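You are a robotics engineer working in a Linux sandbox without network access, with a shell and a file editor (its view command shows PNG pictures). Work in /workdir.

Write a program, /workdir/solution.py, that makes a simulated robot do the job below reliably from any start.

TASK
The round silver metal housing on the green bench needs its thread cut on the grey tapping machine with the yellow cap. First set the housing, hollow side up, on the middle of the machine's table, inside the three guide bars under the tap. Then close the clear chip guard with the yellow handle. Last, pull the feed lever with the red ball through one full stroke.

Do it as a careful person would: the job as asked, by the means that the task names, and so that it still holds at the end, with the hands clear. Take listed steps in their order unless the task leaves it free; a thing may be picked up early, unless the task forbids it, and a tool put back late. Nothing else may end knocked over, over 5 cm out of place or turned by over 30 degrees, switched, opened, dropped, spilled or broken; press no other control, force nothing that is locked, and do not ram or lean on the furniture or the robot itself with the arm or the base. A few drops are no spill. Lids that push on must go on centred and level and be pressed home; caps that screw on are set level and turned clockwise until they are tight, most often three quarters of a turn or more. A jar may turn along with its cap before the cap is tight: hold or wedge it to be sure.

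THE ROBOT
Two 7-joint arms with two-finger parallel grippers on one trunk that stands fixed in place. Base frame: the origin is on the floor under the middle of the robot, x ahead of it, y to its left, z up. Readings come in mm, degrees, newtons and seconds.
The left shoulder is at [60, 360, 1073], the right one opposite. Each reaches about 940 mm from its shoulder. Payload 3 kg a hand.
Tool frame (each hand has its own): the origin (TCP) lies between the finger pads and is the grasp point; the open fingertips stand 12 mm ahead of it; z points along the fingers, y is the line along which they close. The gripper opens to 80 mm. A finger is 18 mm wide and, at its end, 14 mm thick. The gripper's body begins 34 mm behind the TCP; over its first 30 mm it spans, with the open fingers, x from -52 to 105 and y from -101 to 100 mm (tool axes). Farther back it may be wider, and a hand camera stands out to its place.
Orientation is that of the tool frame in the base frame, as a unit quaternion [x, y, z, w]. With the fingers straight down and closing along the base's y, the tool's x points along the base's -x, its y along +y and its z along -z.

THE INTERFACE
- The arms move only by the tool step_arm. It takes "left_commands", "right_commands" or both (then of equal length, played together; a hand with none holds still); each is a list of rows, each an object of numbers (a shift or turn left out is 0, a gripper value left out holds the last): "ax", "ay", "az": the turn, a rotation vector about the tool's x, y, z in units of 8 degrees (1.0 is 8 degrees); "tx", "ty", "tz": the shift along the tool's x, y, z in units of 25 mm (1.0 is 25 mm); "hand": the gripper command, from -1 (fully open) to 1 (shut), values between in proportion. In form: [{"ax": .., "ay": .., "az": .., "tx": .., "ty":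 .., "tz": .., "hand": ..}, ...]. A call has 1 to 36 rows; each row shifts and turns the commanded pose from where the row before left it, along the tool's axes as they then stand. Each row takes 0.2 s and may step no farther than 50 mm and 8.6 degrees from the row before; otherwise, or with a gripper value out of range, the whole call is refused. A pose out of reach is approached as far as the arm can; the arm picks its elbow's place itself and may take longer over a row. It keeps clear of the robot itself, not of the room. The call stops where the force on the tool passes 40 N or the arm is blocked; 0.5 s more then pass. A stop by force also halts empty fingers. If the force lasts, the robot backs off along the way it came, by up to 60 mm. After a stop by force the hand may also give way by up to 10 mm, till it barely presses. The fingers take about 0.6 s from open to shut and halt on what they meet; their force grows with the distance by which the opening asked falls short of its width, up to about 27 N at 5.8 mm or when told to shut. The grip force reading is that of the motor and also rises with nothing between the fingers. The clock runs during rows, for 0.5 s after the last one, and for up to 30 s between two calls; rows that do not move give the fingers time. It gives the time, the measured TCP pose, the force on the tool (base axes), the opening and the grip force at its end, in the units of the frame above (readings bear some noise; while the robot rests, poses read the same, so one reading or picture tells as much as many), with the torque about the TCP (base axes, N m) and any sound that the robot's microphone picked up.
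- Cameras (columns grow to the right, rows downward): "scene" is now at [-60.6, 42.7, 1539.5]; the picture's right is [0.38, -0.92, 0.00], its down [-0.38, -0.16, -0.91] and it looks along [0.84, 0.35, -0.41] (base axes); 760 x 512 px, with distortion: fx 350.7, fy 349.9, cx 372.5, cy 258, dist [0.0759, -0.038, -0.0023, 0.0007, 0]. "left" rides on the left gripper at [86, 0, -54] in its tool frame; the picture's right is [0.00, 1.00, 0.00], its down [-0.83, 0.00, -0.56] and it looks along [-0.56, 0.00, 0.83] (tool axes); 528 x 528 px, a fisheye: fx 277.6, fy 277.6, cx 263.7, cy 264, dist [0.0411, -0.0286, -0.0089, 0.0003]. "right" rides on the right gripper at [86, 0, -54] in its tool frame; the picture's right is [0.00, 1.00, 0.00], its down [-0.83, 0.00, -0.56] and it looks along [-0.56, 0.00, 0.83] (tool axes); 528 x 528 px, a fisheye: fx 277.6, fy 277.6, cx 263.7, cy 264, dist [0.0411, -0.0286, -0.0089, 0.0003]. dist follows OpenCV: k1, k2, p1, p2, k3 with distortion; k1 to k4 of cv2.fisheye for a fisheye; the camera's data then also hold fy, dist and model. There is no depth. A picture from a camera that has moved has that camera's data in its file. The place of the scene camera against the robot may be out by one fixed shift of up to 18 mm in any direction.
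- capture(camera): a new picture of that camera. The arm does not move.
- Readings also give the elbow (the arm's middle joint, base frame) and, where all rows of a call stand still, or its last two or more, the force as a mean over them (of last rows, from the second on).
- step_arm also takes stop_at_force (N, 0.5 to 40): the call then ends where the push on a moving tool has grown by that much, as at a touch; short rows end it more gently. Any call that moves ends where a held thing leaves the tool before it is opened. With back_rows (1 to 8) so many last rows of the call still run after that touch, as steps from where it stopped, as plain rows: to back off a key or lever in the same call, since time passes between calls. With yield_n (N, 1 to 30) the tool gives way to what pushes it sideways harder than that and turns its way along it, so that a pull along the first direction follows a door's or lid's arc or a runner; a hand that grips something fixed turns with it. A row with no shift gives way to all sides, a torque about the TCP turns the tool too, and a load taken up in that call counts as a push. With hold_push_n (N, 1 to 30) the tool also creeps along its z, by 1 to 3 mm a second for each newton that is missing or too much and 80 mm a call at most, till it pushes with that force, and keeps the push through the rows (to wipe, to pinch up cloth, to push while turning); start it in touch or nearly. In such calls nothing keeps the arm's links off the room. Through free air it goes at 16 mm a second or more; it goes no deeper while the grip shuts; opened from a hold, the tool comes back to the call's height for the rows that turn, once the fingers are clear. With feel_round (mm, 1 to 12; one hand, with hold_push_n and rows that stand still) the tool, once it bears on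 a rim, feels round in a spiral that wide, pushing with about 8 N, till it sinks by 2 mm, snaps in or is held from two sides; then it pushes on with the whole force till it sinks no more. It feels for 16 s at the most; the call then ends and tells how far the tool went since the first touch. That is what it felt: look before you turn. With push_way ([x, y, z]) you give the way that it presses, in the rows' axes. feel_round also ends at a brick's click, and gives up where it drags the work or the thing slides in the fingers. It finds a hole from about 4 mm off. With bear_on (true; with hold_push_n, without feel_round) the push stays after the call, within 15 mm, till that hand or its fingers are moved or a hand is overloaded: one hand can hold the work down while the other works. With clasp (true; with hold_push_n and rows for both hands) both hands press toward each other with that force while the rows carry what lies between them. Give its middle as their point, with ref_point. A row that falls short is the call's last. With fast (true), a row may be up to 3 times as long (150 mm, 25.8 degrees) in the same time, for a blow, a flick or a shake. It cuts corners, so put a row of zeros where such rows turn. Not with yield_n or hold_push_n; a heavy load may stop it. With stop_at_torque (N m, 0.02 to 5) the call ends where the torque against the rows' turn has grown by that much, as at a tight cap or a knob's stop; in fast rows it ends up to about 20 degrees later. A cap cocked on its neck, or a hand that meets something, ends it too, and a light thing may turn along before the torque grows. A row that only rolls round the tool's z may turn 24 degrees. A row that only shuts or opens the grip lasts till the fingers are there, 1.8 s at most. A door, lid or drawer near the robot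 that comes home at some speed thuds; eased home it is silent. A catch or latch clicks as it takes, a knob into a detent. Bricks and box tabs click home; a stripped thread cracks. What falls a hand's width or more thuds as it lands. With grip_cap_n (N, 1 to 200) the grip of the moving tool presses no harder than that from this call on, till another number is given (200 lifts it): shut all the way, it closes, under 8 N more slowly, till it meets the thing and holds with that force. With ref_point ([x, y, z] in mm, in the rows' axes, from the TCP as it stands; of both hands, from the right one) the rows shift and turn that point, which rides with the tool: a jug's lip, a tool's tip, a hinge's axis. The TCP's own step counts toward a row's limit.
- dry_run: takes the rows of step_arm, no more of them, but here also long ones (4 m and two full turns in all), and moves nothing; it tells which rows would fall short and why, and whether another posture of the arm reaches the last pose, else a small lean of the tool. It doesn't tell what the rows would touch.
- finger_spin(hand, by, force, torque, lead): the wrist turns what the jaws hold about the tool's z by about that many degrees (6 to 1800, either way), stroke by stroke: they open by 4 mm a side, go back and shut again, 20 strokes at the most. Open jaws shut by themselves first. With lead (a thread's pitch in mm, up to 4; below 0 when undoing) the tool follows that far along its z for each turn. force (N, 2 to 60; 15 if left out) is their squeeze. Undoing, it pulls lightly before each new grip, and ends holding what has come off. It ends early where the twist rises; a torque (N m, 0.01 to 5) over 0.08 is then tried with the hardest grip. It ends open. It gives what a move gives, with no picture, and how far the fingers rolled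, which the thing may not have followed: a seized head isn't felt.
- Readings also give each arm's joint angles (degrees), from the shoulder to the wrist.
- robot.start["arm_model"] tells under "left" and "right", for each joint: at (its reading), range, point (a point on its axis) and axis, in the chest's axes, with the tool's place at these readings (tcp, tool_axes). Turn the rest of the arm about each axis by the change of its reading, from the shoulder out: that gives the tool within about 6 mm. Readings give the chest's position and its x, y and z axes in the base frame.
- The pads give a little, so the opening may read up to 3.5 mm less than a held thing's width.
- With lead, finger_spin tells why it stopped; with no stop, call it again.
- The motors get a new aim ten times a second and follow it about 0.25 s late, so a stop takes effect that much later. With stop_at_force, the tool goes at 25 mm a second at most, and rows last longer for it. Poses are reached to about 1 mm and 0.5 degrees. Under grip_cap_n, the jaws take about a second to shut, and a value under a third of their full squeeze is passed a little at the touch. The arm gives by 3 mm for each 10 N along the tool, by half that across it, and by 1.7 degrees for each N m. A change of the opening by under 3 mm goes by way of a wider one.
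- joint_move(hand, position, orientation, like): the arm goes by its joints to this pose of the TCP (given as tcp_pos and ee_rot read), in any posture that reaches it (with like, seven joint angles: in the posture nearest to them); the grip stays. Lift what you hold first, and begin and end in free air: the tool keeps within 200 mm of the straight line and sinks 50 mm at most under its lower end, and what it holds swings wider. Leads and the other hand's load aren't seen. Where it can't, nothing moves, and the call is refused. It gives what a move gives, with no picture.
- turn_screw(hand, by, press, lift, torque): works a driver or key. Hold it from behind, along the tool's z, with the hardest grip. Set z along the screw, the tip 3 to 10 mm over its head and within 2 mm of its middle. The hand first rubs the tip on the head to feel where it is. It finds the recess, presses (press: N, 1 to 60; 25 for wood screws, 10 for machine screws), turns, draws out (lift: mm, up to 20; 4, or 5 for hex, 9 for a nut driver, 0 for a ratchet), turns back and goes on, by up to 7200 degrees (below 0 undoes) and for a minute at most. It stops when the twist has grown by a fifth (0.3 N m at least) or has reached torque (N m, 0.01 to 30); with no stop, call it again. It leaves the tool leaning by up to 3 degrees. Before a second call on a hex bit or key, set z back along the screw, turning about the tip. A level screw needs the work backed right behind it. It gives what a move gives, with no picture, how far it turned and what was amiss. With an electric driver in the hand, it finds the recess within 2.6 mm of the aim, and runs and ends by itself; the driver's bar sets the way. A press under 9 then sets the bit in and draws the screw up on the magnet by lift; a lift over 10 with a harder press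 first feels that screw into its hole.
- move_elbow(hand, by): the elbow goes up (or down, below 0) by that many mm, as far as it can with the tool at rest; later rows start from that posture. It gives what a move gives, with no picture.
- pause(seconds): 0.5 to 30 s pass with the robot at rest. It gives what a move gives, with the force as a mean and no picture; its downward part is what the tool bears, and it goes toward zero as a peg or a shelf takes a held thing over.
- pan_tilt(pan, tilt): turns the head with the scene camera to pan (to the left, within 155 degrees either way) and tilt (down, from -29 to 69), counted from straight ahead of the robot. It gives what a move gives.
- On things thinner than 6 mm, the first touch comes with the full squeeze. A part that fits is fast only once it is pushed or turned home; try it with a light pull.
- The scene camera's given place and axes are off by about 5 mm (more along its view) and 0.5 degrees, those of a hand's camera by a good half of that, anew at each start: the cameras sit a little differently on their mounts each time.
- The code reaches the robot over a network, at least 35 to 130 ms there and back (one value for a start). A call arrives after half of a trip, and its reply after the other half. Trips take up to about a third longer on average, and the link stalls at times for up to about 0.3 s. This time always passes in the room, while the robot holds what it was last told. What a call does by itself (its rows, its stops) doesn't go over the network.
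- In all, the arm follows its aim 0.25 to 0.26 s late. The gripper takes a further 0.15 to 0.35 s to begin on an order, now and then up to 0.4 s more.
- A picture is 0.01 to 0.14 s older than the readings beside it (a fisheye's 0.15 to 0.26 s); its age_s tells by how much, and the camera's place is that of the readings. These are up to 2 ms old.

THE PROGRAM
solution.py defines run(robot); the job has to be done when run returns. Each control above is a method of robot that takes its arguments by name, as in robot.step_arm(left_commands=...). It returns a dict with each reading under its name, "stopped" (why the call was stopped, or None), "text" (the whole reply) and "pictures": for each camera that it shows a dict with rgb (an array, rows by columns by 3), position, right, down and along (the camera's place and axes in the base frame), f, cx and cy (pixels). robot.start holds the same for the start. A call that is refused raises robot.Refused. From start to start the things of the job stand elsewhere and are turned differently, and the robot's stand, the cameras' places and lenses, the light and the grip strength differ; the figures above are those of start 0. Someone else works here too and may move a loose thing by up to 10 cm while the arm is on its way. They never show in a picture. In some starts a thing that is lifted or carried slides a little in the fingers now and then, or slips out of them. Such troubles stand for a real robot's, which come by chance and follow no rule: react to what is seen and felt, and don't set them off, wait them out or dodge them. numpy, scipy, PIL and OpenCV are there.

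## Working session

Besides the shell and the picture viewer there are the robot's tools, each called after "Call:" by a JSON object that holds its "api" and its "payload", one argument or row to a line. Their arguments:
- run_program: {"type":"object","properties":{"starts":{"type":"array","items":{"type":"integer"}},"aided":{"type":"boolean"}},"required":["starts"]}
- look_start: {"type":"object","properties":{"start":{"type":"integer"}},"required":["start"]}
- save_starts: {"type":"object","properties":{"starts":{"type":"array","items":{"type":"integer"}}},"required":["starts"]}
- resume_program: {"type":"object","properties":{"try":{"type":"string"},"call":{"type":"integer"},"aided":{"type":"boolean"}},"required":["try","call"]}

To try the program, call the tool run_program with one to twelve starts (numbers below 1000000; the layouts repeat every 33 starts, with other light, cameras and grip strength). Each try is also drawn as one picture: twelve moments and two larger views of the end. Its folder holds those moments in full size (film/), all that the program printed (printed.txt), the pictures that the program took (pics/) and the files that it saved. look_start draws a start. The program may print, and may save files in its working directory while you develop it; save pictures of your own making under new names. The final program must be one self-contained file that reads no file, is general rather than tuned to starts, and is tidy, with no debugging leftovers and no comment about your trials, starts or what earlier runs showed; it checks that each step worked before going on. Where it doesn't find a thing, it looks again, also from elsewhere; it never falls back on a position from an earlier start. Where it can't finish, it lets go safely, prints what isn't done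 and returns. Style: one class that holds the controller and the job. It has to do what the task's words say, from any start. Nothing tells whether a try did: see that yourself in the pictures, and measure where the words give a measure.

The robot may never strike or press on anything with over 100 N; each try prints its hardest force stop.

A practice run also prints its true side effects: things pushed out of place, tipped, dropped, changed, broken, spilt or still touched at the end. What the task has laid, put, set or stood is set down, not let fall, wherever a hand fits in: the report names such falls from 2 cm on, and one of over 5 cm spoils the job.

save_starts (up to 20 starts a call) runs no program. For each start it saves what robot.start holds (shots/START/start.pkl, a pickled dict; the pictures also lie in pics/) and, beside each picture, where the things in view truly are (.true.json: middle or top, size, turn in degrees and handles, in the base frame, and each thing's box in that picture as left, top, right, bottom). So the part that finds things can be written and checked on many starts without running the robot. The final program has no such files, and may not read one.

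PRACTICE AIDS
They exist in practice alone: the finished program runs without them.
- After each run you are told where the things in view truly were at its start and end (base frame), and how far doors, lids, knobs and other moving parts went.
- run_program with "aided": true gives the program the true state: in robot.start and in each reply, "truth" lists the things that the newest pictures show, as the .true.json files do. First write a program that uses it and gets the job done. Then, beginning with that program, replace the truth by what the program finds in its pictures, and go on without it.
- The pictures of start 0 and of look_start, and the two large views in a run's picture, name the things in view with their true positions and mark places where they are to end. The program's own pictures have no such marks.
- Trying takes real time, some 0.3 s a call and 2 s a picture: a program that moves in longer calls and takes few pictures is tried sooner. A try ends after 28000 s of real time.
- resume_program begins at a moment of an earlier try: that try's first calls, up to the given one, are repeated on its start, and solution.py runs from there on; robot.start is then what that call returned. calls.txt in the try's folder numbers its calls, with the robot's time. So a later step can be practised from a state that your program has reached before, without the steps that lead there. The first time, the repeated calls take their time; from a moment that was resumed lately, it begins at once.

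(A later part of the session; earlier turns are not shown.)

```bash
cd /workdir && wc -l src/*.py && cat src/a_head.py
```

```text
  268 src/a_head.py
  262 src/b_plan.py
  315 src/c_eye.py
  446 src/d_job.py
 1291 total
"""Cut the housing's thread: set it on the tapping machine, shut the guard, pull the lever.

Lengths are in mm and angles in degrees. Poses are 4 x 4 matrices. Most of the job is laid
out in the machine's frame: its origin is the middle of the table's top, x points to the
machine's front, y to the right of someone who faces it, and z up.
"""
import itertools

import cv2
import numpy as np
from scipy.spatial.transform import Rotation, Slerp

HANDS = {"left": 1, "right": -1}
PARKED_POSTURE = (-100.0, 57.0, 148.0, 102.0, -33.0, 128.0, -139.0)  # high, beside the trunk
WORKING_POSTURES = [(*shoulder, 120, -75, 65, -115) for shoulder in (
    *itertools.product((-85, -50, -15), (45, 75), (75, 105)), (-50, 25, 60), (-15, 25, 30))]
ELBOW_RISES = (100, 200, 290, 10)  # heights of the elbow over the shoulder to work with, the best first
STRETCHED = 33.0  # the elbow's angle with the arm all but straight
FOLDED = 167.0  # and with the wrist about to meet the shoulder
MARGIN = 2.0  # the room to ask for beyond the balls that cover the arm
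STIFFNESS = 7.0  # of the arm, in newtons for each mm

# The bench and the machine.
TABLE_HEIGHT = 835.0
BENCH = -35.0
TABLE_FRONT = 100.0
GUARD_HINGE = np.array([62.0, 0.0, 230.0])
GUARD_OPEN = 100.0
HANDLE = np.array([31.7, 0.0, -84.8])  # the handle's bar, from the hinge of the shut guard
HANDLE_END = 36.0  # from the bar's middle
LEVER_PIVOT = np.array([-30.0, 70.0, 285.0])
BALL = np.array([54.9, 0.0, 204.7])  # from the pivot, with the lever at rest
BALL_RADIUS = 18.0
STROKE = np.linspace(0, 96, 17)  # the tap meets the housing a little short of the end
FREE_STROKE = 84.0
PRESSES = (11, 15, 19)  # newtons on the ball at the stroke's end, try by try
ON_LAMP = np.array([30.0, -136.0, 316.0])
OK_LAMP = np.array([30.0, -81.0, 316.0])

# Upright blocks: x from, x to, y from, y to, z from, z to, radius of the upright edges.
BENCH_TOP = (-450, 405, -1500, 1500, -80, BENCH, 0)
TABLE = (-260, TABLE_FRONT, -110, 110, BENCH, 0, 22)
LEVER = (-45, 42, 52, 88, 270, 502, 15)
FIXTURES = (
    (-4, 4, -4, 4, 95, 130, 4),  # tap
    (-21, 21, -21, 21, 128, 240, 21),  # chuck and quill
    (-220, 52, -57, 57, 235, 365, 15),  # head
    (-125, 60, -60, 60, 362, 416, 40),  # cap
    (-220, -120, -50, 50, 0, 540, 50),  # column and motor
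    (-60, 50, -268, -57, 236, 362, 0),  # control box
    (-450, 190, -1000, -378, BENCH, 420, 0),  # oven
    (-450, 172, 405, 850, BENCH, 400, 0),  # blow-off cabinet
)
GUARD = (  # from the hinge of the shut guard
    (-3, 3, -58, 58, -127, 4, 0),
    (0, 38, -45, 45, -91, -79, 0),
)
# Patches by which the machine is known from afar: colour, weight, and two corners.
PATCHES = (
    ("yellow", 2, (-105, -42, 415), (40, 42, 415)),  # cap
    ("yellow", 1, (58, -35, 374), (58, 35, 405)),
    ("yellow", -1, (58, -35, 345), (58, 35, 352)),
    ("red", 1, (23, 62, 475), (23, 78, 491)),  # ball
    ("red", 1, (30, -258, 349), (30, -70, 349)),  # control box
    ("black", 1, (30, -255, 248), (30, -70, 285)),
    ("green", -2, (-40, -100, 0), (95, 100, 0)),  # table
    ("green", -1, (105, -85, -25), (105, 85, -25)),
    ("green", 1, (122, -90, BENCH), (122, 90, BENCH)),  # the bench round it
    ("green", 1, (-20, 128, 0), (80, 128, 0)),
    ("green", 1, (-20, -128, 0), (80, -128, 0)),
)
CELL = 4  # of a plan view of the bench
COIL_RADIUS = 50.0
COIL_HEIGHT = 62.0

# The housing. Its place is the middle of its rim.
HOUSING_RADIUS = 55.0
HOUSING_HEIGHT = 40.0
# Its edges: radius, height and number of points.
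RINGS = ((54, 0, 40), (49.2, 0, 36), (27, -3.7, 24), (20.4, -3.7, 20), (2.4, -20, 8))
LUG_REACH = 60.0
WALL_RADIUS = 49.5  # where the fingers close on the wall
WALL_OPENING = 24.0
GRIP_DEPTH = 5.0  # of the TCP under the rim
LIFT = 13.0
PUSH_OPENING = 44.0
PUSH_HEIGHT = 27.0
PUSH_REACH = 62.0  # from the TCP to the middle of the housing that it pushes
CENTRED = 3.5
ATTEMPTS = 20

# The hand's camera in the tool frame.
CAMERA = np.array([86.0, 0.0, -54.0])
CAMERA_AXIS = np.array([-0.56, 0.0, 0.83])
# The outline of a fully open finger as that camera sees it: y and z on the tool's plane x = 9.
FINGER_EDGES = (((49.2, -5), (49.2, 9)), ((54.2, -5), (54.2, 9)), ((39, 9.4), (54, 9.4)),
                ((48.2, -5.9), (39.3, -14.6)), ((56, -6), (66.4, -22)), ((39.3, -15), (45, -26.5)))

# Balls that cover the hand and wrist: x, y, z in the tool frame, and radius.
HAND_BALLS = np.array(
    [(0, y, -55, 22) for y in np.linspace(-80, 80, 7)]
    + [(0, y, -86, 30) for y in np.linspace(-72, 72, 5)]
    + [(-34, 0, -70, 20), (94, 0, -66, 21), (58, 0, -88, 12), (0, 62, -128, 30)]
    + [(0, 0, z, 48) for z in (-135, -170, -205, -240)], float)
# Balls that cover the forearm: up from the wrist, along the wrist's axis, and radius.
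FOREARM_BALLS = np.array(
    [(0, 0, 55), (0, 45, 52), (0, 82, 48), (75, 88, 36), (150, 70, 40), (230, 0, 60),
     (310, 0, 68)], float)


class Unfinished(Exception):
    """The job cannot go on."""


class TappingJob:
    """The controller of the two arms, their eyes, and the job itself."""

    def __init__(self, robot):
        self.robot = robot
        self.readings = dict(robot.start)
        self.aims = {hand: self.measured_pose(hand) for hand in HANDS}
        self.random = np.random.default_rng(0)
        self.hand = None
        self.parked = True
        self.least_margin = MARGIN
        self.mounts = {}
        self.machine = np.eye(4)
        self.housing = None
        self.lugs = None
        self.grip = None
        self.coils = []
        self.guard = GUARD_OPEN

    # ------------------------------------------------------------------ geometry

    @staticmethod
    def pose(position=(0, 0, 0), axis="z", angle=0.0):
        """A pose at a position, turned about one axis."""
        pose = np.eye(4)
        i, j = {"y": (2, 0), "z": (0, 1)}[axis]
        cos, sin = np.cos(np.radians(angle)), np.sin(np.radians(angle))
        pose[i, i], pose[i, j], pose[j, i], pose[j, j] = cos, -sin, sin, cos
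        pose[:3, 3] = position
        return pose

    @staticmethod
    def carried(pose, points):
        """Points of a pose's own frame, in the frame that the pose is given in."""
        return np.asarray(points) @ pose[:3, :3].T + pose[:3, 3]

    def tool(self, position, heading, tilt):
        """A tool pose with its camera on top and its fingers closing along a level line.

        At heading 0 it faces the machine; the tilt is counted from straight down.
        """
        return self.pose(position, "z", heading + 180) @ self.pose(axis="y", angle=-tilt) \
            @ np.diag([1.0, -1.0, -1.0, 1.0])

    @staticmethod
    def heading(tool):
        return np.degrees(np.arctan2(-tool[0, 1], tool[1, 1]))

    def backed(self, pose, distance):
        """The tool pose drawn back along its fingers."""
        return pose @ self.pose((0, 0, -distance))

    def handle_at(self, angle):
        return self.carried(self.pose(GUARD_HINGE, "y", -angle), HANDLE)

    def ball_at(self, angle):
        return self.carried(self.pose(LEVER_PIVOT, "y", angle), BALL)

    @staticmethod
    def leg(start, end):
        """The shift and the rotation vector (in the start's axes) between poses."""
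        turn = np.swapaxes(start[..., :3, :3], -1, -2) @ end[..., :3, :3]
        return end[..., :3, 3] - start[..., :3, 3], Rotation.from_matrix(turn).as_rotvec()

    # ------------------------------------------------------------------ controller

    def call(self, control, **arguments):
        """Use a control of the robot and keep its readings."""
        reply = getattr(self.robot, control)(**arguments)
        self.readings.update(reply)
        return reply

    def reading(self, name):
        return np.array(self.readings[f"{self.hand}_{name}"], float)

    def measured_pose(self, hand):
        pose = self.pose(self.readings[f"{hand}_tcp_pos"])
        pose[:3, :3] = Rotation.from_quat(self.readings[f"{hand}_ee_rot"]).as_matrix()
        return pose

    def here(self):
        """The working hand's measured pose in the machine's frame."""
        return np.linalg.inv(self.machine) @ self.measured_pose(self.hand)

    def force(self):
        """The force on the working hand at rest, in the machine's frame."""
        self.call("pause", seconds=0.5)
        return self.machine[:3, :3].T @ self.reading("ft_force")

    def play(self, rows, **options):
        """Play rows on the working hand; tell whether they all ran."""
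        for first in range(0, len(rows), 36):
            commands = {f"{self.hand}_commands": rows[first:first + 36]}
            if self.call("step_arm", **commands, **options)["stopped"]:
                self.call("pause", seconds=0.5)
                self.aims[self.hand] = self.measured_pose(self.hand)
                return False
        return True

    def move(self, *poses, pace=25.0, touch=None):
        """Go straight through poses of the machine's frame; tell whether the hand got there.

        The pace is in mm a row. With touch, the move ends at a push of so many newtons.
        """
        rows, aim = [], self.aims[self.hand]
        for goal in self.machine @ np.array(poses):
            shift, turn = self.leg(aim, goal)
            count = int(max(np.linalg.norm(shift) / pace,
                            np.degrees(np.linalg.norm(turn)) / np.clip(pace / 4, 1.5, 6))) + 1
            axes, step = aim[:3, :3], Rotation.from_rotvec(turn / count).as_matrix()
            for _ in range(count):
                row = np.concatenate([np.degrees(turn) / 8, axes.T @ shift / 25]) / count
                rows.append(dict(zip(("ax", "ay", "az", "tx", "ty", "tz"), row.tolist())))
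                axes = axes @ step
            aim = goal
        rest = [{"tz": 0.0}]
        if not self.play(rows + rest, **({"stop_at_force": touch} if touch else {})):
            return False
        reached = self.measured_pose(self.hand)
        shift, turn = self.leg(reached, aim)
        miss, twist = np.linalg.norm(shift), np.degrees(np.linalg.norm(turn))
        loaded = np.linalg.norm(self.reading("ft_force")) > 8
        self.aims[self.hand] = aim if loaded or miss < 3.5 and twist < 1.5 else reached
        return miss < 12 and twist < 4

    def set_fingers(self, opening):
        """Open the fingers to a width, or shut them with 0; give the width they came to."""
        for _ in range(3):
            ran = self.play([{"hand": 1 - opening / 40}] + [{"tz": 0.0}] * 2)
            if ran and (opening == 0 or abs(self.reading("grip_width") - opening) < 3):
                break
        return float(self.reading("grip_width"))

    def picture(self, camera):
        """A picture taken at rest, with its camera's data in the base frame."""
        self.call("pause", seconds=0.5)
        picture = dict(self.call("capture", camera=camera)["pictures"][camera])
        if camera in self.mounts:
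            picture["position"] = self.carried(self.measured_pose(camera), self.mounts[camera])
        return picture

    def swing(self, hand, posture):
        """Bring an arm to a posture by its joints; tell whether it took that posture."""
        pose = self.arm(hand, np.array([posture]))[0][0]
        try:
            self.call("joint_move", hand=hand, position=pose[:3, 3].tolist(),
                      orientation=Rotation.from_matrix(pose[:3, :3]).as_quat().tolist(),
                      like=[float(angle) for angle in posture])
        except self.robot.Refused:
            return False
        self.aims[hand] = self.measured_pose(hand)
        if np.linalg.norm((self.aims[hand] - pose)[:3, 3]) > 30:
            raise Unfinished(f"the {hand} arm was held up as it swung round")
        return np.abs(np.subtract(self.readings[f"{hand}_joint angles"], posture)).max() < 15
```

```bash
cd /workdir && cat src/b_plan.py
```

```text
    # ------------------------------------------------------------------ planning

    def arm(self, hand, angles):
        """For rows of joint angles: the tool's pose, and a point and an axis of each joint."""
        model = self.robot.start["arm_model"][hand]
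        turn = np.tile(np.array(self.readings["chest axes"], float).T, (len(angles), 1, 1))
        shift = np.tile(np.array(self.readings["chest position"], float), (len(angles), 1))
        changes = np.radians(angles - model["at"]).T[..., None, None]
        points, axes = [], []
        for point, axis, change in zip(np.array(model["point"]), np.array(model["axis"]), changes):
            points.append(turn @ point + shift)
            axes.append(turn @ axis)
            cross = np.cross(np.eye(3), axis / np.linalg.norm(axis))
            turn = turn @ (np.eye(3) + np.sin(change) * cross
                           + (1 - np.cos(change)) * (cross @ cross))
            shift = points[-1] - turn @ point
        tool = np.tile(np.eye(4), (len(angles), 1, 1))
        tool[:, :3, :3] = turn @ np.array(model["tool_axes"]).T
        tool[:, :3, 3] = turn @ np.array(model["tcp"]) + shift
        return tool, np.stack(points, 1), np.stack(axes, 1)

    @staticmethod
    def offsets(points, blocks):
        """How far points lie beside, and over or under, each of some upright blocks."""
        blocks = np.array(blocks, np.float32)
        low, high, radius = blocks[:, 0:6:2], blocks[:, 1:6:2], blocks[:, 6]
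        x, y, z = (np.abs(points[..., i, None].astype(np.float32) - (low + high)[:, i] / 2)
                   - (high - low)[:, i] / 2 for i in range(3))
        return np.hypot(np.maximum(x + radius, 0), np.maximum(y + radius, 0)) - radius, z

    def distance(self, points, blocks):
        beside, over = self.offsets(points, blocks)
        return np.hypot(np.maximum(beside, 0), np.maximum(over, 0)).min(-1)

    def coil_blocks(self):
        r = COIL_RADIUS + 6
        return [(x - r, x + r, y - r, y + r, BENCH, BENCH + COIL_HEIGHT, r) for x, y in self.coils]

    def clearance(self, hand, tool, points, axes, guard, handled):
        """The least distance between the arm, in each of its postures, and the room."""
        side = HANDS[hand]
        fingers = [(0, y * s, z, 11) for y, z in ((19, 2), (34, -22)) for s in (1, -1)]
        own = np.vstack([HAND_BALLS, fingers]) * (1, side, 1, 1)
        upward = axes[:, 4] * side
        forearm = (points[:, None, 5] + FOREARM_BALLS[:, 0, None] * upward[:, None]
                   - FOREARM_BALLS[:, 1, None] * side * axes[:, None, 5])
        centres = np.concatenate([
            forearm, own[:, :3] @ np.swapaxes(tool[:, :3, :3], 1, 2) + tool[:, None, :3, 3]], 1)
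        centres = self.carried(np.linalg.inv(self.machine), centres)
        radii = np.concatenate([FOREARM_BALLS[:, 2], own[:, 3]])
        blocks = list(FIXTURES) + self.coil_blocks() + ([] if handled == "lever" else [LEVER])
        room = np.minimum(self.distance(centres, blocks),
                          self.distance(centres, (BENCH_TOP, TABLE)) + 10)
        others = {"guard": self.distance(
            self.carried(np.linalg.inv(self.pose(GUARD_HINGE, "y", -guard)), centres), GUARD)}
        if handled is None and self.housing is not None:
            x, y, z = self.housing[:3, 3]
            r = LUG_REACH
            others["housing"] = self.distance(centres, [(x - r, x + r, y - r, y + r, BENCH, z, r)])
        for name, apart in others.items():
            if name == handled:
                apart = apart + np.where(np.arange(len(radii)) >= len(radii) - 4, 100, 8)
            room = np.minimum(room, apart)
        return (room - radii).min(1)

    def rehearse(self, hand, angles, routes, handled=None, guards=None):
        """Follow routes of poses with the arm's model, each from a posture of its own.

        Gives each route's margin and the posture that it ends in. A margin is the clearance in
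        mm, less where the arm falls short, is stretched or folded, comes near a joint's end or
        swings its elbow over the shoulder; over 0 the route can be taken. Handled names what
        the fingers may touch, and guards the guard's angle at each pose.
        """
        routes = self.machine @ np.asarray(routes)
        low, high = np.array(self.robot.start["arm_model"][hand]["range"]).T
        tool, points, axes = self.arm(hand, angles)
        start, margin = tool, np.full(len(routes), 30.0)
        guards = [self.guard] * routes.shape[1] if guards is None else guards
        for index, guard in enumerate(guards):
            shift, turn = self.leg(start, routes[:, index])
            count = int(max(np.linalg.norm(shift, axis=1).max() / 25,
                            np.linalg.norm(turn, axis=1).max() / 0.12)) + 1
            for step in range(1, count + 1):
                goal = start.copy()
                goal[:, :3, 3] += shift * step / count
                goal[:, :3, :3] = start[:, :3, :3] @ Rotation.from_rotvec(
                    turn * step / count).as_matrix()
                for _ in range(4 if step == count else 2):
                    angles = np.clip(angles + self.joint_step(tool, points, axes, goal), low, high)
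                    tool, points, axes = self.arm(hand, angles)
                miss, twist = (np.linalg.norm(part, axis=1) for part in self.leg(tool, goal))
                shown = guard + (guards[max(index - 1, 0)] - guard) * (1 - step / count)
                margin = np.minimum.reduce([
                    margin, self.clearance(hand, tool, points, axes, shown, handled),
                    np.maximum(40 - 12 * (miss + 200 * twist), -200),
                    4 + 2 * np.minimum(angles - low, high - angles).min(1),
                    2 * angles[:, 1], angles[:, 3] - STRETCHED, 2 * (FOLDED - angles[:, 3])])
            start = routes[:, index]
        return margin, angles

    @staticmethod
    def joint_step(tool, points, axes, goal):
        """The least change of the joints that takes the tool to a nearby pose."""
        jacobian = np.concatenate([np.cross(axes, tool[:, None, :3, 3] - points) / 300, axes], 2)
        turn = goal[:, :3, :3] @ np.swapaxes(tool[:, :3, :3], 1, 2)
        error = np.concatenate([(goal - tool)[:, :3, 3] / 300,
                                Rotation.from_matrix(turn).as_rotvec()], 1)
        square = np.swapaxes(jacobian, 1, 2) @ jacobian + 3e-4 * np.eye(6)
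        change = np.degrees(jacobian @ np.linalg.solve(square, error[..., None]))[..., 0]
        return change / np.maximum(np.abs(change).max(1, keepdims=True) / 15, 1)

    def shoulder(self, hand):
        return self.carried(np.linalg.inv(self.machine), np.add(
            self.robot.start["arm_model"][hand]["point"][0], self.readings["chest position"]))

    def bearing(self, hand, point):
        """The heading that points from a shoulder to a point of the machine's frame."""
        x, y, _ = self.shoulder(hand) - point
        return np.degrees(np.arctan2(y, x))

    def swing_room(self, hand, postures):
        """The clearance of an arm that goes by its joints between postures and the parked one."""
        path = np.linspace(postures, np.tile(PARKED_POSTURE, (len(postures), 1)), 16)
        room = self.clearance(hand, *self.arm(hand, path.reshape(-1, 7)), self.guard, None)
        return room.reshape(16, len(postures)).min(0)

    def open_spots(self, hand, places):
        """Tool poses in the open space before the machine, facing away from the shoulder."""
        return np.array([self.tool(place, self.bearing(hand, np.subtract(place, (200, 0, 0))), 35)
                         for place in places])

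    def starts(self, hand, goal, whim):
        """Postures from which an arm may set off for a goal, each with a cost.

        First comes the one that it is in, at no cost; then those that it can swing to from its
        parked one, with the elbow at various heights.
        """
        if hand == self.hand and not self.parked:
            yield self.reading("joint angles"), 0
        places = list(itertools.product((340, 280, 400), (0, -130, 130, -260, 260), (300, 440)))
        angles = np.repeat(np.array(WORKING_POSTURES, float), len(places), axis=0)
        places = np.array(places * len(WORKING_POSTURES))
        spots = self.machine @ self.open_spots(hand, places + (0, goal[1, 3], 0))
        low, high = np.array(self.robot.start["arm_model"][hand]["range"]).T
        for _ in range(20):
            tool, points, axes = self.arm(hand, angles)
            angles = np.clip(angles + self.joint_step(tool, points, axes, spots),
                             low + 13, high - 13)
        good = (np.abs(tool - spots).max((1, 2)) < 0.1) & (angles[:, 1] > 18) \
            & (angles[:, 3] < FOLDED - 18)
        good[good] = self.swing_room(hand, angles[good]) > 45
        if good.any():
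            rise = (points[good, 3] - points[good, 0])[:, 2]
            detour = np.abs(places[good] - (350, 0, 300)).sum(1) / 4 \
                + self.random.uniform(0, 5 * whim, len(rise))
            chosen = (np.argmin(np.abs(rise - wanted) + detour) for wanted in ELBOW_RISES)
            for rank, index in enumerate(dict.fromkeys(chosen)):
                yield angles[good][index], 10 + 2 * rank

    def approaches(self, hand, start, goal, whim):
        """Ways between poses, each with a cost.

        They go straight, round by the space before the machine, or, with a whim, by chance.
        """
        ways = [([start, start, start, goal], 0.0)]
        middle = (start[1, 3] + goal[1, 3]) / 2
        drawn_back = self.pose((np.clip(170 - start[0, 3], 0, 70), 0, 0)) @ start
        for x, aside, tilt in itertools.product((200, 260, 320), (-130, 0, 130), (15, 40)):
            heading = self.bearing(hand, np.array([x - 200, middle + aside, 0]))
            corners = [self.tool((x, middle + aside, max(end[2, 3], 90)), heading, tilt)
                       for end in (start, goal)]
            ways.append(([drawn_back, *corners, goal], 4 + abs(aside) / 100))
        for _ in range(2 * whim):
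            corners = [self.tool(end[:3, 3] + self.random.uniform((0, -120, -20), (140, 120, 50)),
                                 self.heading(end) * self.random.uniform(0, 1)
                                 + self.random.uniform(-30, 30), self.random.uniform(10, 65))
                       for end in (start, start, goal)]
            ways.append(([*corners, goal], 8.0))
        return ways

    @staticmethod
    def worth(margin, cost):
        """How good a route is: a margin counts for it, and a slim one much against it."""
        return margin - cost - 50 * np.maximum(MARGIN - margin, 0)

    def plan(self, hand, start, routes, costs, whim, **scene):
        """The best of some routes from a posture: its margin and cost, itself and the way to it."""
        postures = self.rehearse(hand, np.tile(start, (len(routes), 1)), routes[:, :1])[1]
        ranked = np.argsort(-self.worth(self.rehearse(hand, postures, routes, **scene)[0], costs))
        pose = np.linalg.inv(self.machine) @ self.arm(hand, start[None])[0][0]
        routes, ways, costs = (np.array(column) for column in zip(*(
            (routes[index], way, costs[index] + cost)
            for index in np.concatenate([ranked[:4], ranked[4:40:4]])
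            for way, cost in self.approaches(hand, pose, routes[index, 0], whim))))
        before, postures = self.rehearse(hand, np.tile(start, (len(ways), 1)), ways)
        margin = np.minimum(before + 3, self.rehearse(hand, postures, routes, **scene)[0])
        best = self.worth(margin, costs).argmax()
        return margin[best], costs[best], routes[best], ways[best]

    def plans(self, options, whim, **scene):
        """Feasible plans for a task, until one has room to spare; the working hand's come first.

        Options gives, for a hand, pairs of a route and its cost; whim adds chance to the choice.
        A plan is its worth, the hand, the posture to swing to if any, the way and the route.
        """
        for hand in sorted(HANDS, key=lambda name: name != self.hand):
            pairs = list(options(hand))
            if not pairs:
                continue
            routes, costs = (np.array(column) for column in zip(*pairs))
            costs = costs + self.random.uniform(0, whim, len(costs))
            for start, extra in self.starts(hand, routes[costs.argmin(), 0], whim):
                margin, cost, route, way = self.plan(hand, start, routes, costs, whim, **scene)
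                if margin > self.least_margin:
                    yield self.worth(margin, cost + extra), hand, start if extra else None, \
                        way, route
                if margin > MARGIN + 5:
                    return

    def begin(self, what, options, opening=None, tries=4, **scene):
        """Take a hand to the start of the best route for a task, and give that route.

        Each time that no plan is found, a little less room is asked for.
        """
        for attempt in range(tries):
            plans = list(self.plans(options, 10 * min(attempt, 2), **scene))
            if not plans:
                self.least_margin = max(self.least_margin - 2, MARGIN - 8)
                continue
            _, hand, posture, way, route = max(plans, key=lambda plan: plan[0])
            if posture is not None:
                self.withdraw()
                if not self.swing(hand, posture):
                    self.swing(hand, PARKED_POSTURE)
                    continue
                self.hand, self.parked = hand, False
            if self.move(*way):
                if opening is not None:
                    self.set_fingers(opening)
                return list(route)
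        raise Unfinished(f"no arm has a clear way to {what}")

    def withdraw(self):
        """Take the working hand away from the machine and park it."""
        if self.parked:
            return
        places = list(itertools.product((280, 340, 420), (-150, 0, 150), (340, 480)))
        for whim, least in ((0, 0), (10, 0), (20, 0), (20, -10), (20, -10)):
            start = self.here()
            ways, costs = (np.array(column) for column in zip(*(
                (way, cost + np.linalg.norm((spot - start)[:3, 3]) / 50)
                for spot in self.open_spots(self.hand, places)
                for way, cost in self.approaches(self.hand, start, spot, whim))))
            margin, postures = self.rehearse(
                self.hand, np.tile(self.reading("joint angles"), (len(ways), 1)), ways)
            margin = np.minimum(margin, self.swing_room(self.hand, postures) - 45)
            best = self.worth(margin, costs).argmax()
            if margin[best] > least and self.move(*ways[best]):
                self.swing(self.hand, PARKED_POSTURE)
                self.parked = True
                return
        raise Unfinished("the arm found no clear way back from the machine")
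```

```bash
cd /workdir && cat src/d_job.py
```

```text
    # ------------------------------------------------------------------ looking

    def look(self, what, point, distances, tilts):
        """Bring a hand's camera to look at a point, and give its picture.

        Distances and tilts are listed with the most wanted first.
        """
        point = np.array(point, float)

        def options(hand):
            for (i, distance), (j, tilt), turn in itertools.product(
                    enumerate(distances), enumerate(tilts), (0, -20, 20, -40, 40)):
                aimed = self.tool(point, self.bearing(hand, point) / 2 + turn, tilt)
                yield [aimed @ self.pose(-CAMERA - distance * CAMERA_AXIS)], \
                    3 * (i + j) + abs(turn) / 8

        self.begin(f"a view of {what}", options)
        return self.picture(self.hand)

    def survey(self):
        """Find the machine, the coils and roughly the housing with the head's camera."""
        self.withdraw()
        first = self.readings["head pan, tilt"]
        for pan, tilt in (first, (0, 32), (25, 32), (-25, 32), (55, 32), (-55, 32)):
            if (pan, tilt) != tuple(self.readings["head pan, tilt"]):
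                self.call("pan_tilt", pan=pan, tilt=tilt)
            picture = self.picture("scene")
            if self.housing is None:
                if not self.read_machine(picture):
                    continue
                self.coils = []
                self.read_coils(picture)
            if self.spot_housing(picture):
                return
        raise Unfinished("the machine and the housing were not found")

    def find_table(self):
        """Fix the machine's frame from nearby."""
        for distances, tilts in (((350, 310, 400), (78, 70, 62, 54)),
                                 ((290, 330), (70, 80, 60, 50)), ((420, 380), (66, 58, 76))):
            picture = self.look("the table", (30, 0, 0), distances, tilts)
            if self.read_table(picture, 20):
                self.read_coils(picture)
                return
        raise Unfinished("the machine's table was not made out")

    def read_bench(self, picture):
        """Bring the table, the coils and the housing up to date; tell whether the housing showed."""
        if self.floor_under(self.housing[:3, 3]) == 0:
            self.read_table(picture, 3)
        self.read_coils(picture)
        return self.read_housing(picture)

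    def find_housing(self):
        """Fix the housing's pose from nearby, starting where it was last seen."""
        near = not self.parked and np.linalg.norm((self.here() - self.housing)[:3, 3]) < 130
        if near and self.read_bench(self.picture(self.hand)):
            return
        for distance in (210, 320, None, 260):
            if distance is None:
                self.survey()
                continue
            place = self.housing[:3, 3]
            tilts = (34, 44, 24, 54, 12, 64) if place[0] > 170 else (66, 74, 58, 50)
            if self.read_bench(self.look("the housing", place, np.add(distance, (0, -40, 40)), tilts)):
                return
        raise Unfinished("the housing was lost from sight")

    def find_guard(self):
        """Fix the guard's angle, from where the hand is or else from farther off."""
        angle = self.read_guard(self.picture(self.hand))
        if angle is None:
            angle = self.read_guard(self.look("the guard", self.handle_at(40), (260, 300), (75, 65, 85)))
        if angle is None:
            raise Unfinished("the guard's handle was not made out")
        self.guard = angle

    # ------------------------------------------------------------------ the housing

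    def floor_under(self, place):
        """The height of what lies under the housing's middle."""
        return 0.0 if self.offsets(np.asarray(place), [TABLE])[0][0] < 0 else BENCH

    @staticmethod
    def lean(pose):
        return np.degrees(np.arccos(min(pose[2, 2], 1.0)))

    def stands_on_table(self):
        place = self.housing[:3, 3]
        return self.floor_under(place) == 0 and abs(place[2] - HOUSING_HEIGHT) < 5 \
            and self.lean(self.housing) < 3.5

    def room_at(self, places):
        """How far the housing, at some places, would stand from each coil and from the table."""
        return self.offsets(places, self.coil_blocks() + [TABLE])[0] - LUG_REACH

    def trails(self, start):
        """Ways for the housing's rim from a place to the table, each with a cost.

        A trail lifts it a little, goes round the coils to the table's front, rises, moves
        over the table and comes down. Only where no low way is open does it pass over a coil.
        """
        low, high = BENCH + HOUSING_HEIGHT + LIFT, HOUSING_HEIGHT + LIFT
        gates = [(185, 0), (185, 35), (185, -35), (185, 80), (185, -80), (175, 130)]
        trails = []
        for (level, top, penalty), corner, gate in itertools.product(
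                ((low, high, 0), (low + COIL_HEIGHT, low + COIL_HEIGHT, 25)),
                (None, (200, start[1]), (start[0], 60), (start[0], -60), (330, 0)),
                gates + [start[:2]] * bool(start[2] > HOUSING_HEIGHT - 5)):
            level = max(level, start[2] + LIFT)
            top = max(top, level)
            points = np.array([(*start[:2], level), (*(corner or start[:2]), level),
                               (*gate, level), (*gate, top), (70, 0, top)])
            path = np.linspace(points[:-1], points[1:], 12).reshape(-1, 3)
            tops = np.array([BENCH + COIL_HEIGHT] * len(self.coils) + [0])
            room = np.where(path[:, 2:] - HOUSING_HEIGHT > tops + 8, 99, self.room_at(path))
            if (room >= np.minimum(room[0] - 1, 4)).all():
                length = np.linalg.norm(np.diff(points, axis=0), axis=1).sum()
                trails.append((points, penalty + length / 40 + max(20 - room.min(), 0) / 2))
        return sorted(trails, key=lambda trail: trail[1])

    def carries(self, housing, grip, trail, headings=None):
        """Routes that take a held housing along a trail, with their costs.

        The grip is the tool's pose in the housing's frame. With headings to choose from, the
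        routes end on the table; without, they end on the bench before it.
        """
        now, own = self.heading(housing @ grip), self.heading(grip)
        gate, top = trail[2], trail[-1][2]
        if headings is not None:
            ends = [([trail[3], (x, 0, top), (x, 0, HOUSING_HEIGHT)], heading, (x - 60) / 6)
                    for heading, x in itertools.product(headings, (60, 78))]
        elif np.linalg.norm(gate - trail[0]) > 30 and self.room_at(gate).min() > 4:
            ends = [([gate, gate, (*gate[:2], BENCH + HOUSING_HEIGHT)], now + turn, 40)
                    for turn in (0, -30, 30)]
        else:
            ends = []
        for places, heading, cost in ends:
            route = [self.pose(place, "z", turn - own) @ grip
                     for place, turn in zip([*trail[:3], *places], [now] * 2 + [heading] * 4)]
            yield route + [self.backed(route[-1], 50)], cost + abs(heading - now) / 30

    def transfers(self, hand, whole):
        """Routes that grasp the housing's wall between two lugs and carry it.

        They take it the whole way to the table, or else to a handier place on the bench.
        """
        place = self.housing[:3, 3]
        headings = self.bearing(hand, np.zeros(3)) + np.arange(-45, 46, 22.5) if whole else None
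        for (trail, cost), side, tilt, turn in itertools.product(
                self.trails(place)[:1 if whole else 3], (1, -1),
                (36, 28, 41) if whole else (30, 15, 0), range(-70, 71, 14)):
            heading = self.bearing(hand, place) + turn
            from_lug = abs((heading + 90 * side - self.lugs + 60) % 120 - 60)
            if from_lug < 30:
                continue
            grip = self.tool((0, side * WALL_RADIUS, -GRIP_DEPTH), 0, tilt)
            turned = self.housing @ self.pose(axis="z", angle=heading)
            cost += abs(tilt - 34) / (2 if whole else 6) + max(42 - from_lug, 0) / 2
            for route, more in self.carries(turned, grip, trail, headings):
                yield [self.backed(turned @ grip, 60), turned @ grip] + route, cost + more

    def grasp_housing(self):
        """Grip the housing's wall; tell whether it is in the fingers."""
        def begin(whole, tries):
            return self.begin("the housing", lambda hand: self.transfers(hand, whole),
                              WALL_OPENING, tries, handled="housing")

        try:
            hover, grasp, *_ = begin(whole=True, tries=2)
        except Unfinished:
            hover, grasp, *_ = begin(whole=False, tries=4)
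        for distance in (30, 0):
            planned = self.housing[:3, 3]
            seen = self.read_rim(self.picture(self.hand), self.around(self.housing, 12),
                                 loose=self.lean(self.housing) > 0)
            if seen is None or np.linalg.norm(seen[:3, 3] - planned) > 12:
                self.move(hover)
                return False
            self.housing = seen
            grasp = self.pose(seen[:3, 3] - planned) @ grasp
            if not (self.move(self.backed(grasp, distance + 6), pace=5, touch=5)
                    and self.move(self.backed(grasp, distance), pace=1.5, touch=5)):
                if np.linalg.norm(self.here()[:3, 3] - grasp[:3, 3]) > 6:
                    self.move(hover)
                    return False
        if 2 < self.set_fingers(0) < 12:
            self.grip = np.linalg.inv(self.housing) @ self.here()
            return True
        self.release()
        return False

    def follow_hold(self):
        """See how the housing hangs in the fingers; tell whether it is still in them."""
        expected = self.here() @ np.linalg.inv(self.grip)
        seen = self.read_rim(self.picture(self.hand), self.around(expected, 16, range(4, -21, -4)),
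                             loose=True)
        if seen is None or self.reading("grip_width") < 1.5:
            self.housing = expected
            return False
        self.housing = seen
        self.grip = np.linalg.inv(seen) @ self.here()
        return True

    def holds_well(self):
        """Look whether the housing still hangs firmly and nearly level in the fingers."""
        return self.follow_hold() and self.grip[2, 3] < 7 - GRIP_DEPTH \
            and self.lean(self.housing) < 12

    def carry_housing(self):
        """Take the gripped housing to the table; put it down early where it slides."""
        start = self.housing[:3, 3]
        lifted = self.move(self.pose((0, 0, LIFT)) @ self.here(), pace=5)
        if lifted and self.lean(self.housing) > 6:
            level = self.pose((*start[:2], HOUSING_HEIGHT + LIFT))
            lifted = self.move(self.pose(level[:3, 3] - start) @ self.housing @ self.grip,
                               level @ self.grip, pace=5, touch=8)
        if self.holds_well() and lifted:
            self.travel(self.housing[:3, 3] - (0, 0, LIFT))
        self.set_down()

    def travel(self, start):
        """Carry the lifted housing until it hangs over the table, or as far as that is safe."""
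        headings = self.bearing(self.hand, np.zeros(3)) + np.arange(-60, 61, 10)
        options = [(route, cost + more) for trail, cost in self.trails(start)[:3]
                   for ends in (headings, None)
                   for route, more in self.carries(self.housing, self.grip, trail, ends)]
        if not options:
            return
        routes, costs = (np.array(column) for column in zip(*options))
        postures = np.tile(self.reading("joint angles"), (len(routes), 1))
        margins = self.rehearse(self.hand, postures, routes, handled="housing")[0] + 1
        feasible = margins > self.least_margin
        if not feasible.any():
            return
        best = np.argmax(np.where(feasible, np.minimum(2 * margins, margins + 10) - costs, -np.inf))
        *before, gate, raised, over, _, _ = routes[best]
        grip = self.grip
        if self.move(*before, gate, raised, pace=15, touch=10) and self.holds_well():
            change = np.linalg.inv(grip) @ self.grip
            if self.move(raised @ change, over @ change, pace=15, touch=6):
                self.follow_hold()
            elif self.reading("grip_width") > 1.5:
                self.move(raised @ change, pace=10, touch=10)
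                self.follow_hold()

    def set_down(self):
        """Lower the housing, if it is still held, until it stands; then let it go."""
        if self.reading("grip_width") > 1.5:
            place = (self.here() @ np.linalg.inv(self.grip))[:3, 3]
            drop = place[2] - HOUSING_HEIGHT - self.floor_under(place)
            start = self.here()
            if drop < 7 or self.move(self.pose((0, 0, 7 - drop)) @ start, pace=4, touch=4):
                self.move(self.pose((0, 0, -drop - 12)) @ start, pace=1, touch=4)
        self.housing = self.here() @ np.linalg.inv(self.grip)
        self.release()

    def release(self):
        """Open the fingers and draw them out of the housing."""
        if self.reading("grip_width") > 1.5:
            self.set_fingers(WALL_OPENING)
        self.grip = None
        self.move(self.backed(self.here(), 50), pace=8, touch=8)

    def pushes(self, hand):
        """Routes on which two fingertips slide the housing in between the guide bars."""
        x, y, _ = self.housing[:3, 3]
        for heading, tilt in itertools.product((0, -10, 10, -20, 20), (56, 50, 62, 68)):
            behind = self.pose(axis="z", angle=heading)[:3, 0]
            start, end = (self.tool(np.add((*place, PUSH_HEIGHT), behind * reach), heading, tilt)
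                          for place, reach in (((x, y), PUSH_REACH + 16), ((0, 0), PUSH_REACH)))
            above = self.pose(behind * 20 + (0, 0, 45))
            yield [above @ start, start, end, above @ end], abs(heading) / 3 + abs(tilt - 56) / 3

    def centre_housing(self):
        """Slide the housing to the table's middle, looking after each short push."""
        _, start, end, _ = self.begin("the housing on the table", self.pushes, PUSH_OPENING,
                                      handled="housing")
        stops = 0 if self.move(start, pace=8, touch=5) else 2
        for _ in range(12):
            seen = self.read_rim(self.picture(self.hand), self.around(self.housing, 32))
            if seen is None:
                break
            self.housing = seen
            way = -seen[:3, 3] * (1, 1, 0)
            if stops > 1 or way[0] > -1.2:
                break
            way *= min(max(0.6, 6 / -way[0]), 1)
            way[1] = np.clip(way[1] * 1.3, way[0] / 2, -way[0] / 2)
            goal = self.pose(way) @ np.linalg.inv(self.machine) @ self.aims[self.hand]
            goal[0, 3] = max(goal[0, 3], end[0, 3] - 9)
            stops = 0 if self.move(goal, pace=3, touch=10) else stops + 1
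            self.housing = self.pose(way / 2) @ seen
        back = self.pose((20, 0, 0)) @ self.here()
        self.move(back, self.pose((20, 0, 35)) @ back, pace=10)

    def load_housing(self):
        for _ in range(ATTEMPTS):
            self.find_housing()
            x, y, _ = self.housing[:3, 3]
            if self.stands_on_table() and np.hypot(x, y) < CENTRED:
                return
            if self.stands_on_table() and abs(y) < min(x, 12 + x / 8):
                self.centre_housing()
            elif self.grasp_housing():
                self.carry_housing()
        raise Unfinished("the housing did not come to stand on the table's middle")

    # ------------------------------------------------------------------ guard and lever

    def swings(self):
        """The handle's angles on its way down, and how the shut fingers stand to it at each.

        While the guard is high the fingers' flat bears on the handle, later their tips. Both
        come up to it along its own arc, so that they cannot wedge against it.
        """
        flat, tips = (15, 0, 0), (0, 0, -18)
        change = min(self.guard, 60)
        high = [*np.linspace(self.guard + 15, change, 7), change + 15] if self.guard > 65 else []
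        low = [*np.linspace(change + 15, 8, 8), 0]
        return [(angle, flat) for angle in high] + [(angle, tips) for angle in low] \
            + [(0, (0, 0, -70))]

    def shut_guard(self):
        for _ in range(3):
            steps = self.swings()

            def options(_):
                for heading, tilt in itertools.product((0, -15, 15, -30, 30), (50, 44, 57, 64)):
                    yield [self.tool(self.handle_at(angle), heading, tilt) @ self.pose(offset)
                           for angle, offset in steps], abs(heading) / 4 + abs(tilt - 50) / 3

            guards = np.minimum.accumulate([min(angle, self.guard) for angle, _ in steps])
            *swing, shut, away = self.begin("the guard", options, 0, handled="guard", guards=guards)
            if self.move(*swing, pace=6, touch=15):
                self.move(self.pose((-8, 0, 0)) @ shut, pace=0.8, touch=4)
                self.guard = 0.0
            else:
                away = self.backed(self.here(), 60)
            self.move(away, pace=10)
            self.find_guard()
            if self.guard < 4:
                self.guard = 0.0
                return
        raise Unfinished("the guard did not shut")

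    def strokes(self, _):
        """Routes on which the gripped ball goes through the lever's stroke."""
        for heading, top, bottom, short in itertools.product(
                (0, -8, 8, -16, 16), range(35, 100, 10), range(35, 90, 13), (0, 5)):
            arc = [self.backed(self.tool(self.ball_at(angle), heading, tilt), short)
                   for angle, tilt in zip(STROKE, np.linspace(top, bottom, len(STROKE)))]
            yield [self.backed(arc[0], 55)] + arc, \
                abs(heading) / 2 + short + abs(top - 65) / 10 + abs(bottom - 55) / 10

    def stroke(self, arc, press):
        """Pull the gripped ball down until the tap bears on the housing, and lead it back.

        The hand gives way to the sides as it goes. Tells whether the lever got to its end.
        """
        turns = Slerp(STROKE, Rotation.from_matrix(np.array(arc)[:, :3, :3]))
        short = np.linalg.norm(arc[0][:3, 3] - self.ball_at(0))
        legs = list(np.linspace(0, FREE_STROKE, 21)[1:].reshape(5, 4)) \
            + list(np.arange(FREE_STROKE + 0.7, STROKE[-1], 0.7)[:, None])
        given = self.force() / STIFFNESS
        way, pressed = [self.pose(given) @ arc[0]], False
        for angles in legs:
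            poses = np.array([self.pose(self.ball_at(angle) + given) for angle in angles])
            poses[:, :3, :3] = turns(angles).as_matrix()
            poses = self.backed(poses, short)
            free = angles[-1] <= FREE_STROKE
            if not self.move(*poses, pace=8 if free else 1.5):
                break
            way += list(poses) * int(free)
            force = self.force()
            along = np.cross((0, 1, 0), self.ball_at(angles[-1]) - LEVER_PIVOT) / np.linalg.norm(BALL)
            given = given + (force - along * (force @ along)) / STIFFNESS
            pressed = -force @ along > press
            if pressed or self.reading("grip_width") < BALL_RADIUS:
                break
        if self.reading("grip_width") > BALL_RADIUS:
            self.call("pause", seconds=2)
            self.move(*way[::-1], pace=15)
        return pressed and not free

    def thread_is_cut(self):
        """Look whether the machine's OK lamp is lit."""
        for distances in ((250, 210, 300), (340, 380, 290)):
            lit = self.read_lamp(self.look("the lamps", OK_LAMP, distances, (85, 75, 95, 65)))
            if lit is not None:
                return lit
        raise Unfinished("the machine's lamps were not made out")

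    def pull_lever(self):
        for press in PRESSES:
            _, *arc = self.begin("the lever", self.strokes, 70, handled="lever")
            stroked = False
            if self.move(arc[0], pace=5, touch=6) \
                    and abs(self.set_fingers(0) - 2 * BALL_RADIUS) < 8:
                stroked = self.stroke(arc, press)
            self.set_fingers(70)
            self.move(self.backed(self.here(), 55), pace=10)
            if stroked and self.thread_is_cut():
                return
        raise Unfinished("the machine did not take a full stroke of the lever")

    # ------------------------------------------------------------------ the whole job

    def find_things(self):
        for hand in HANDS:
            self.read_mount(dict(self.robot.start["pictures"][hand]), hand)
            self.swing(hand, PARKED_POSTURE)
            if hand not in self.mounts:
                self.read_mount(self.picture(hand), hand)
        self.survey()
        self.hand = min(HANDS, key=lambda hand: np.linalg.norm(
            self.shoulder(hand) - self.housing[:3, 3] / 4))
        self.find_table()

    def let_go(self):
        """Put down what is held and take the hand away, as far as that can be done."""
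        try:
            if self.grip is not None:
                self.set_down()
            self.withdraw()
        except (Unfinished, self.robot.Refused) as trouble:
            print(f"The hand stays where it is: {trouble}.")

    def run(self):
        steps = [(self.find_things, "finding the machine and the housing"),
                 (self.load_housing, "setting the housing on the table"),
                 (self.shut_guard, "closing the guard"),
                 (self.pull_lever, "pulling the lever")]
        try:
            while steps:
                steps[0][0]()
                steps.pop(0)
            print("The housing is on the table, the guard is shut and the lever was pulled.")
        except (Unfinished, self.robot.Refused) as trouble:
            print(f"Not done: {', '.join(name for _, name in steps)} ({trouble}).")
        self.let_go()


def run(robot):
    TappingJob(robot).run()
```

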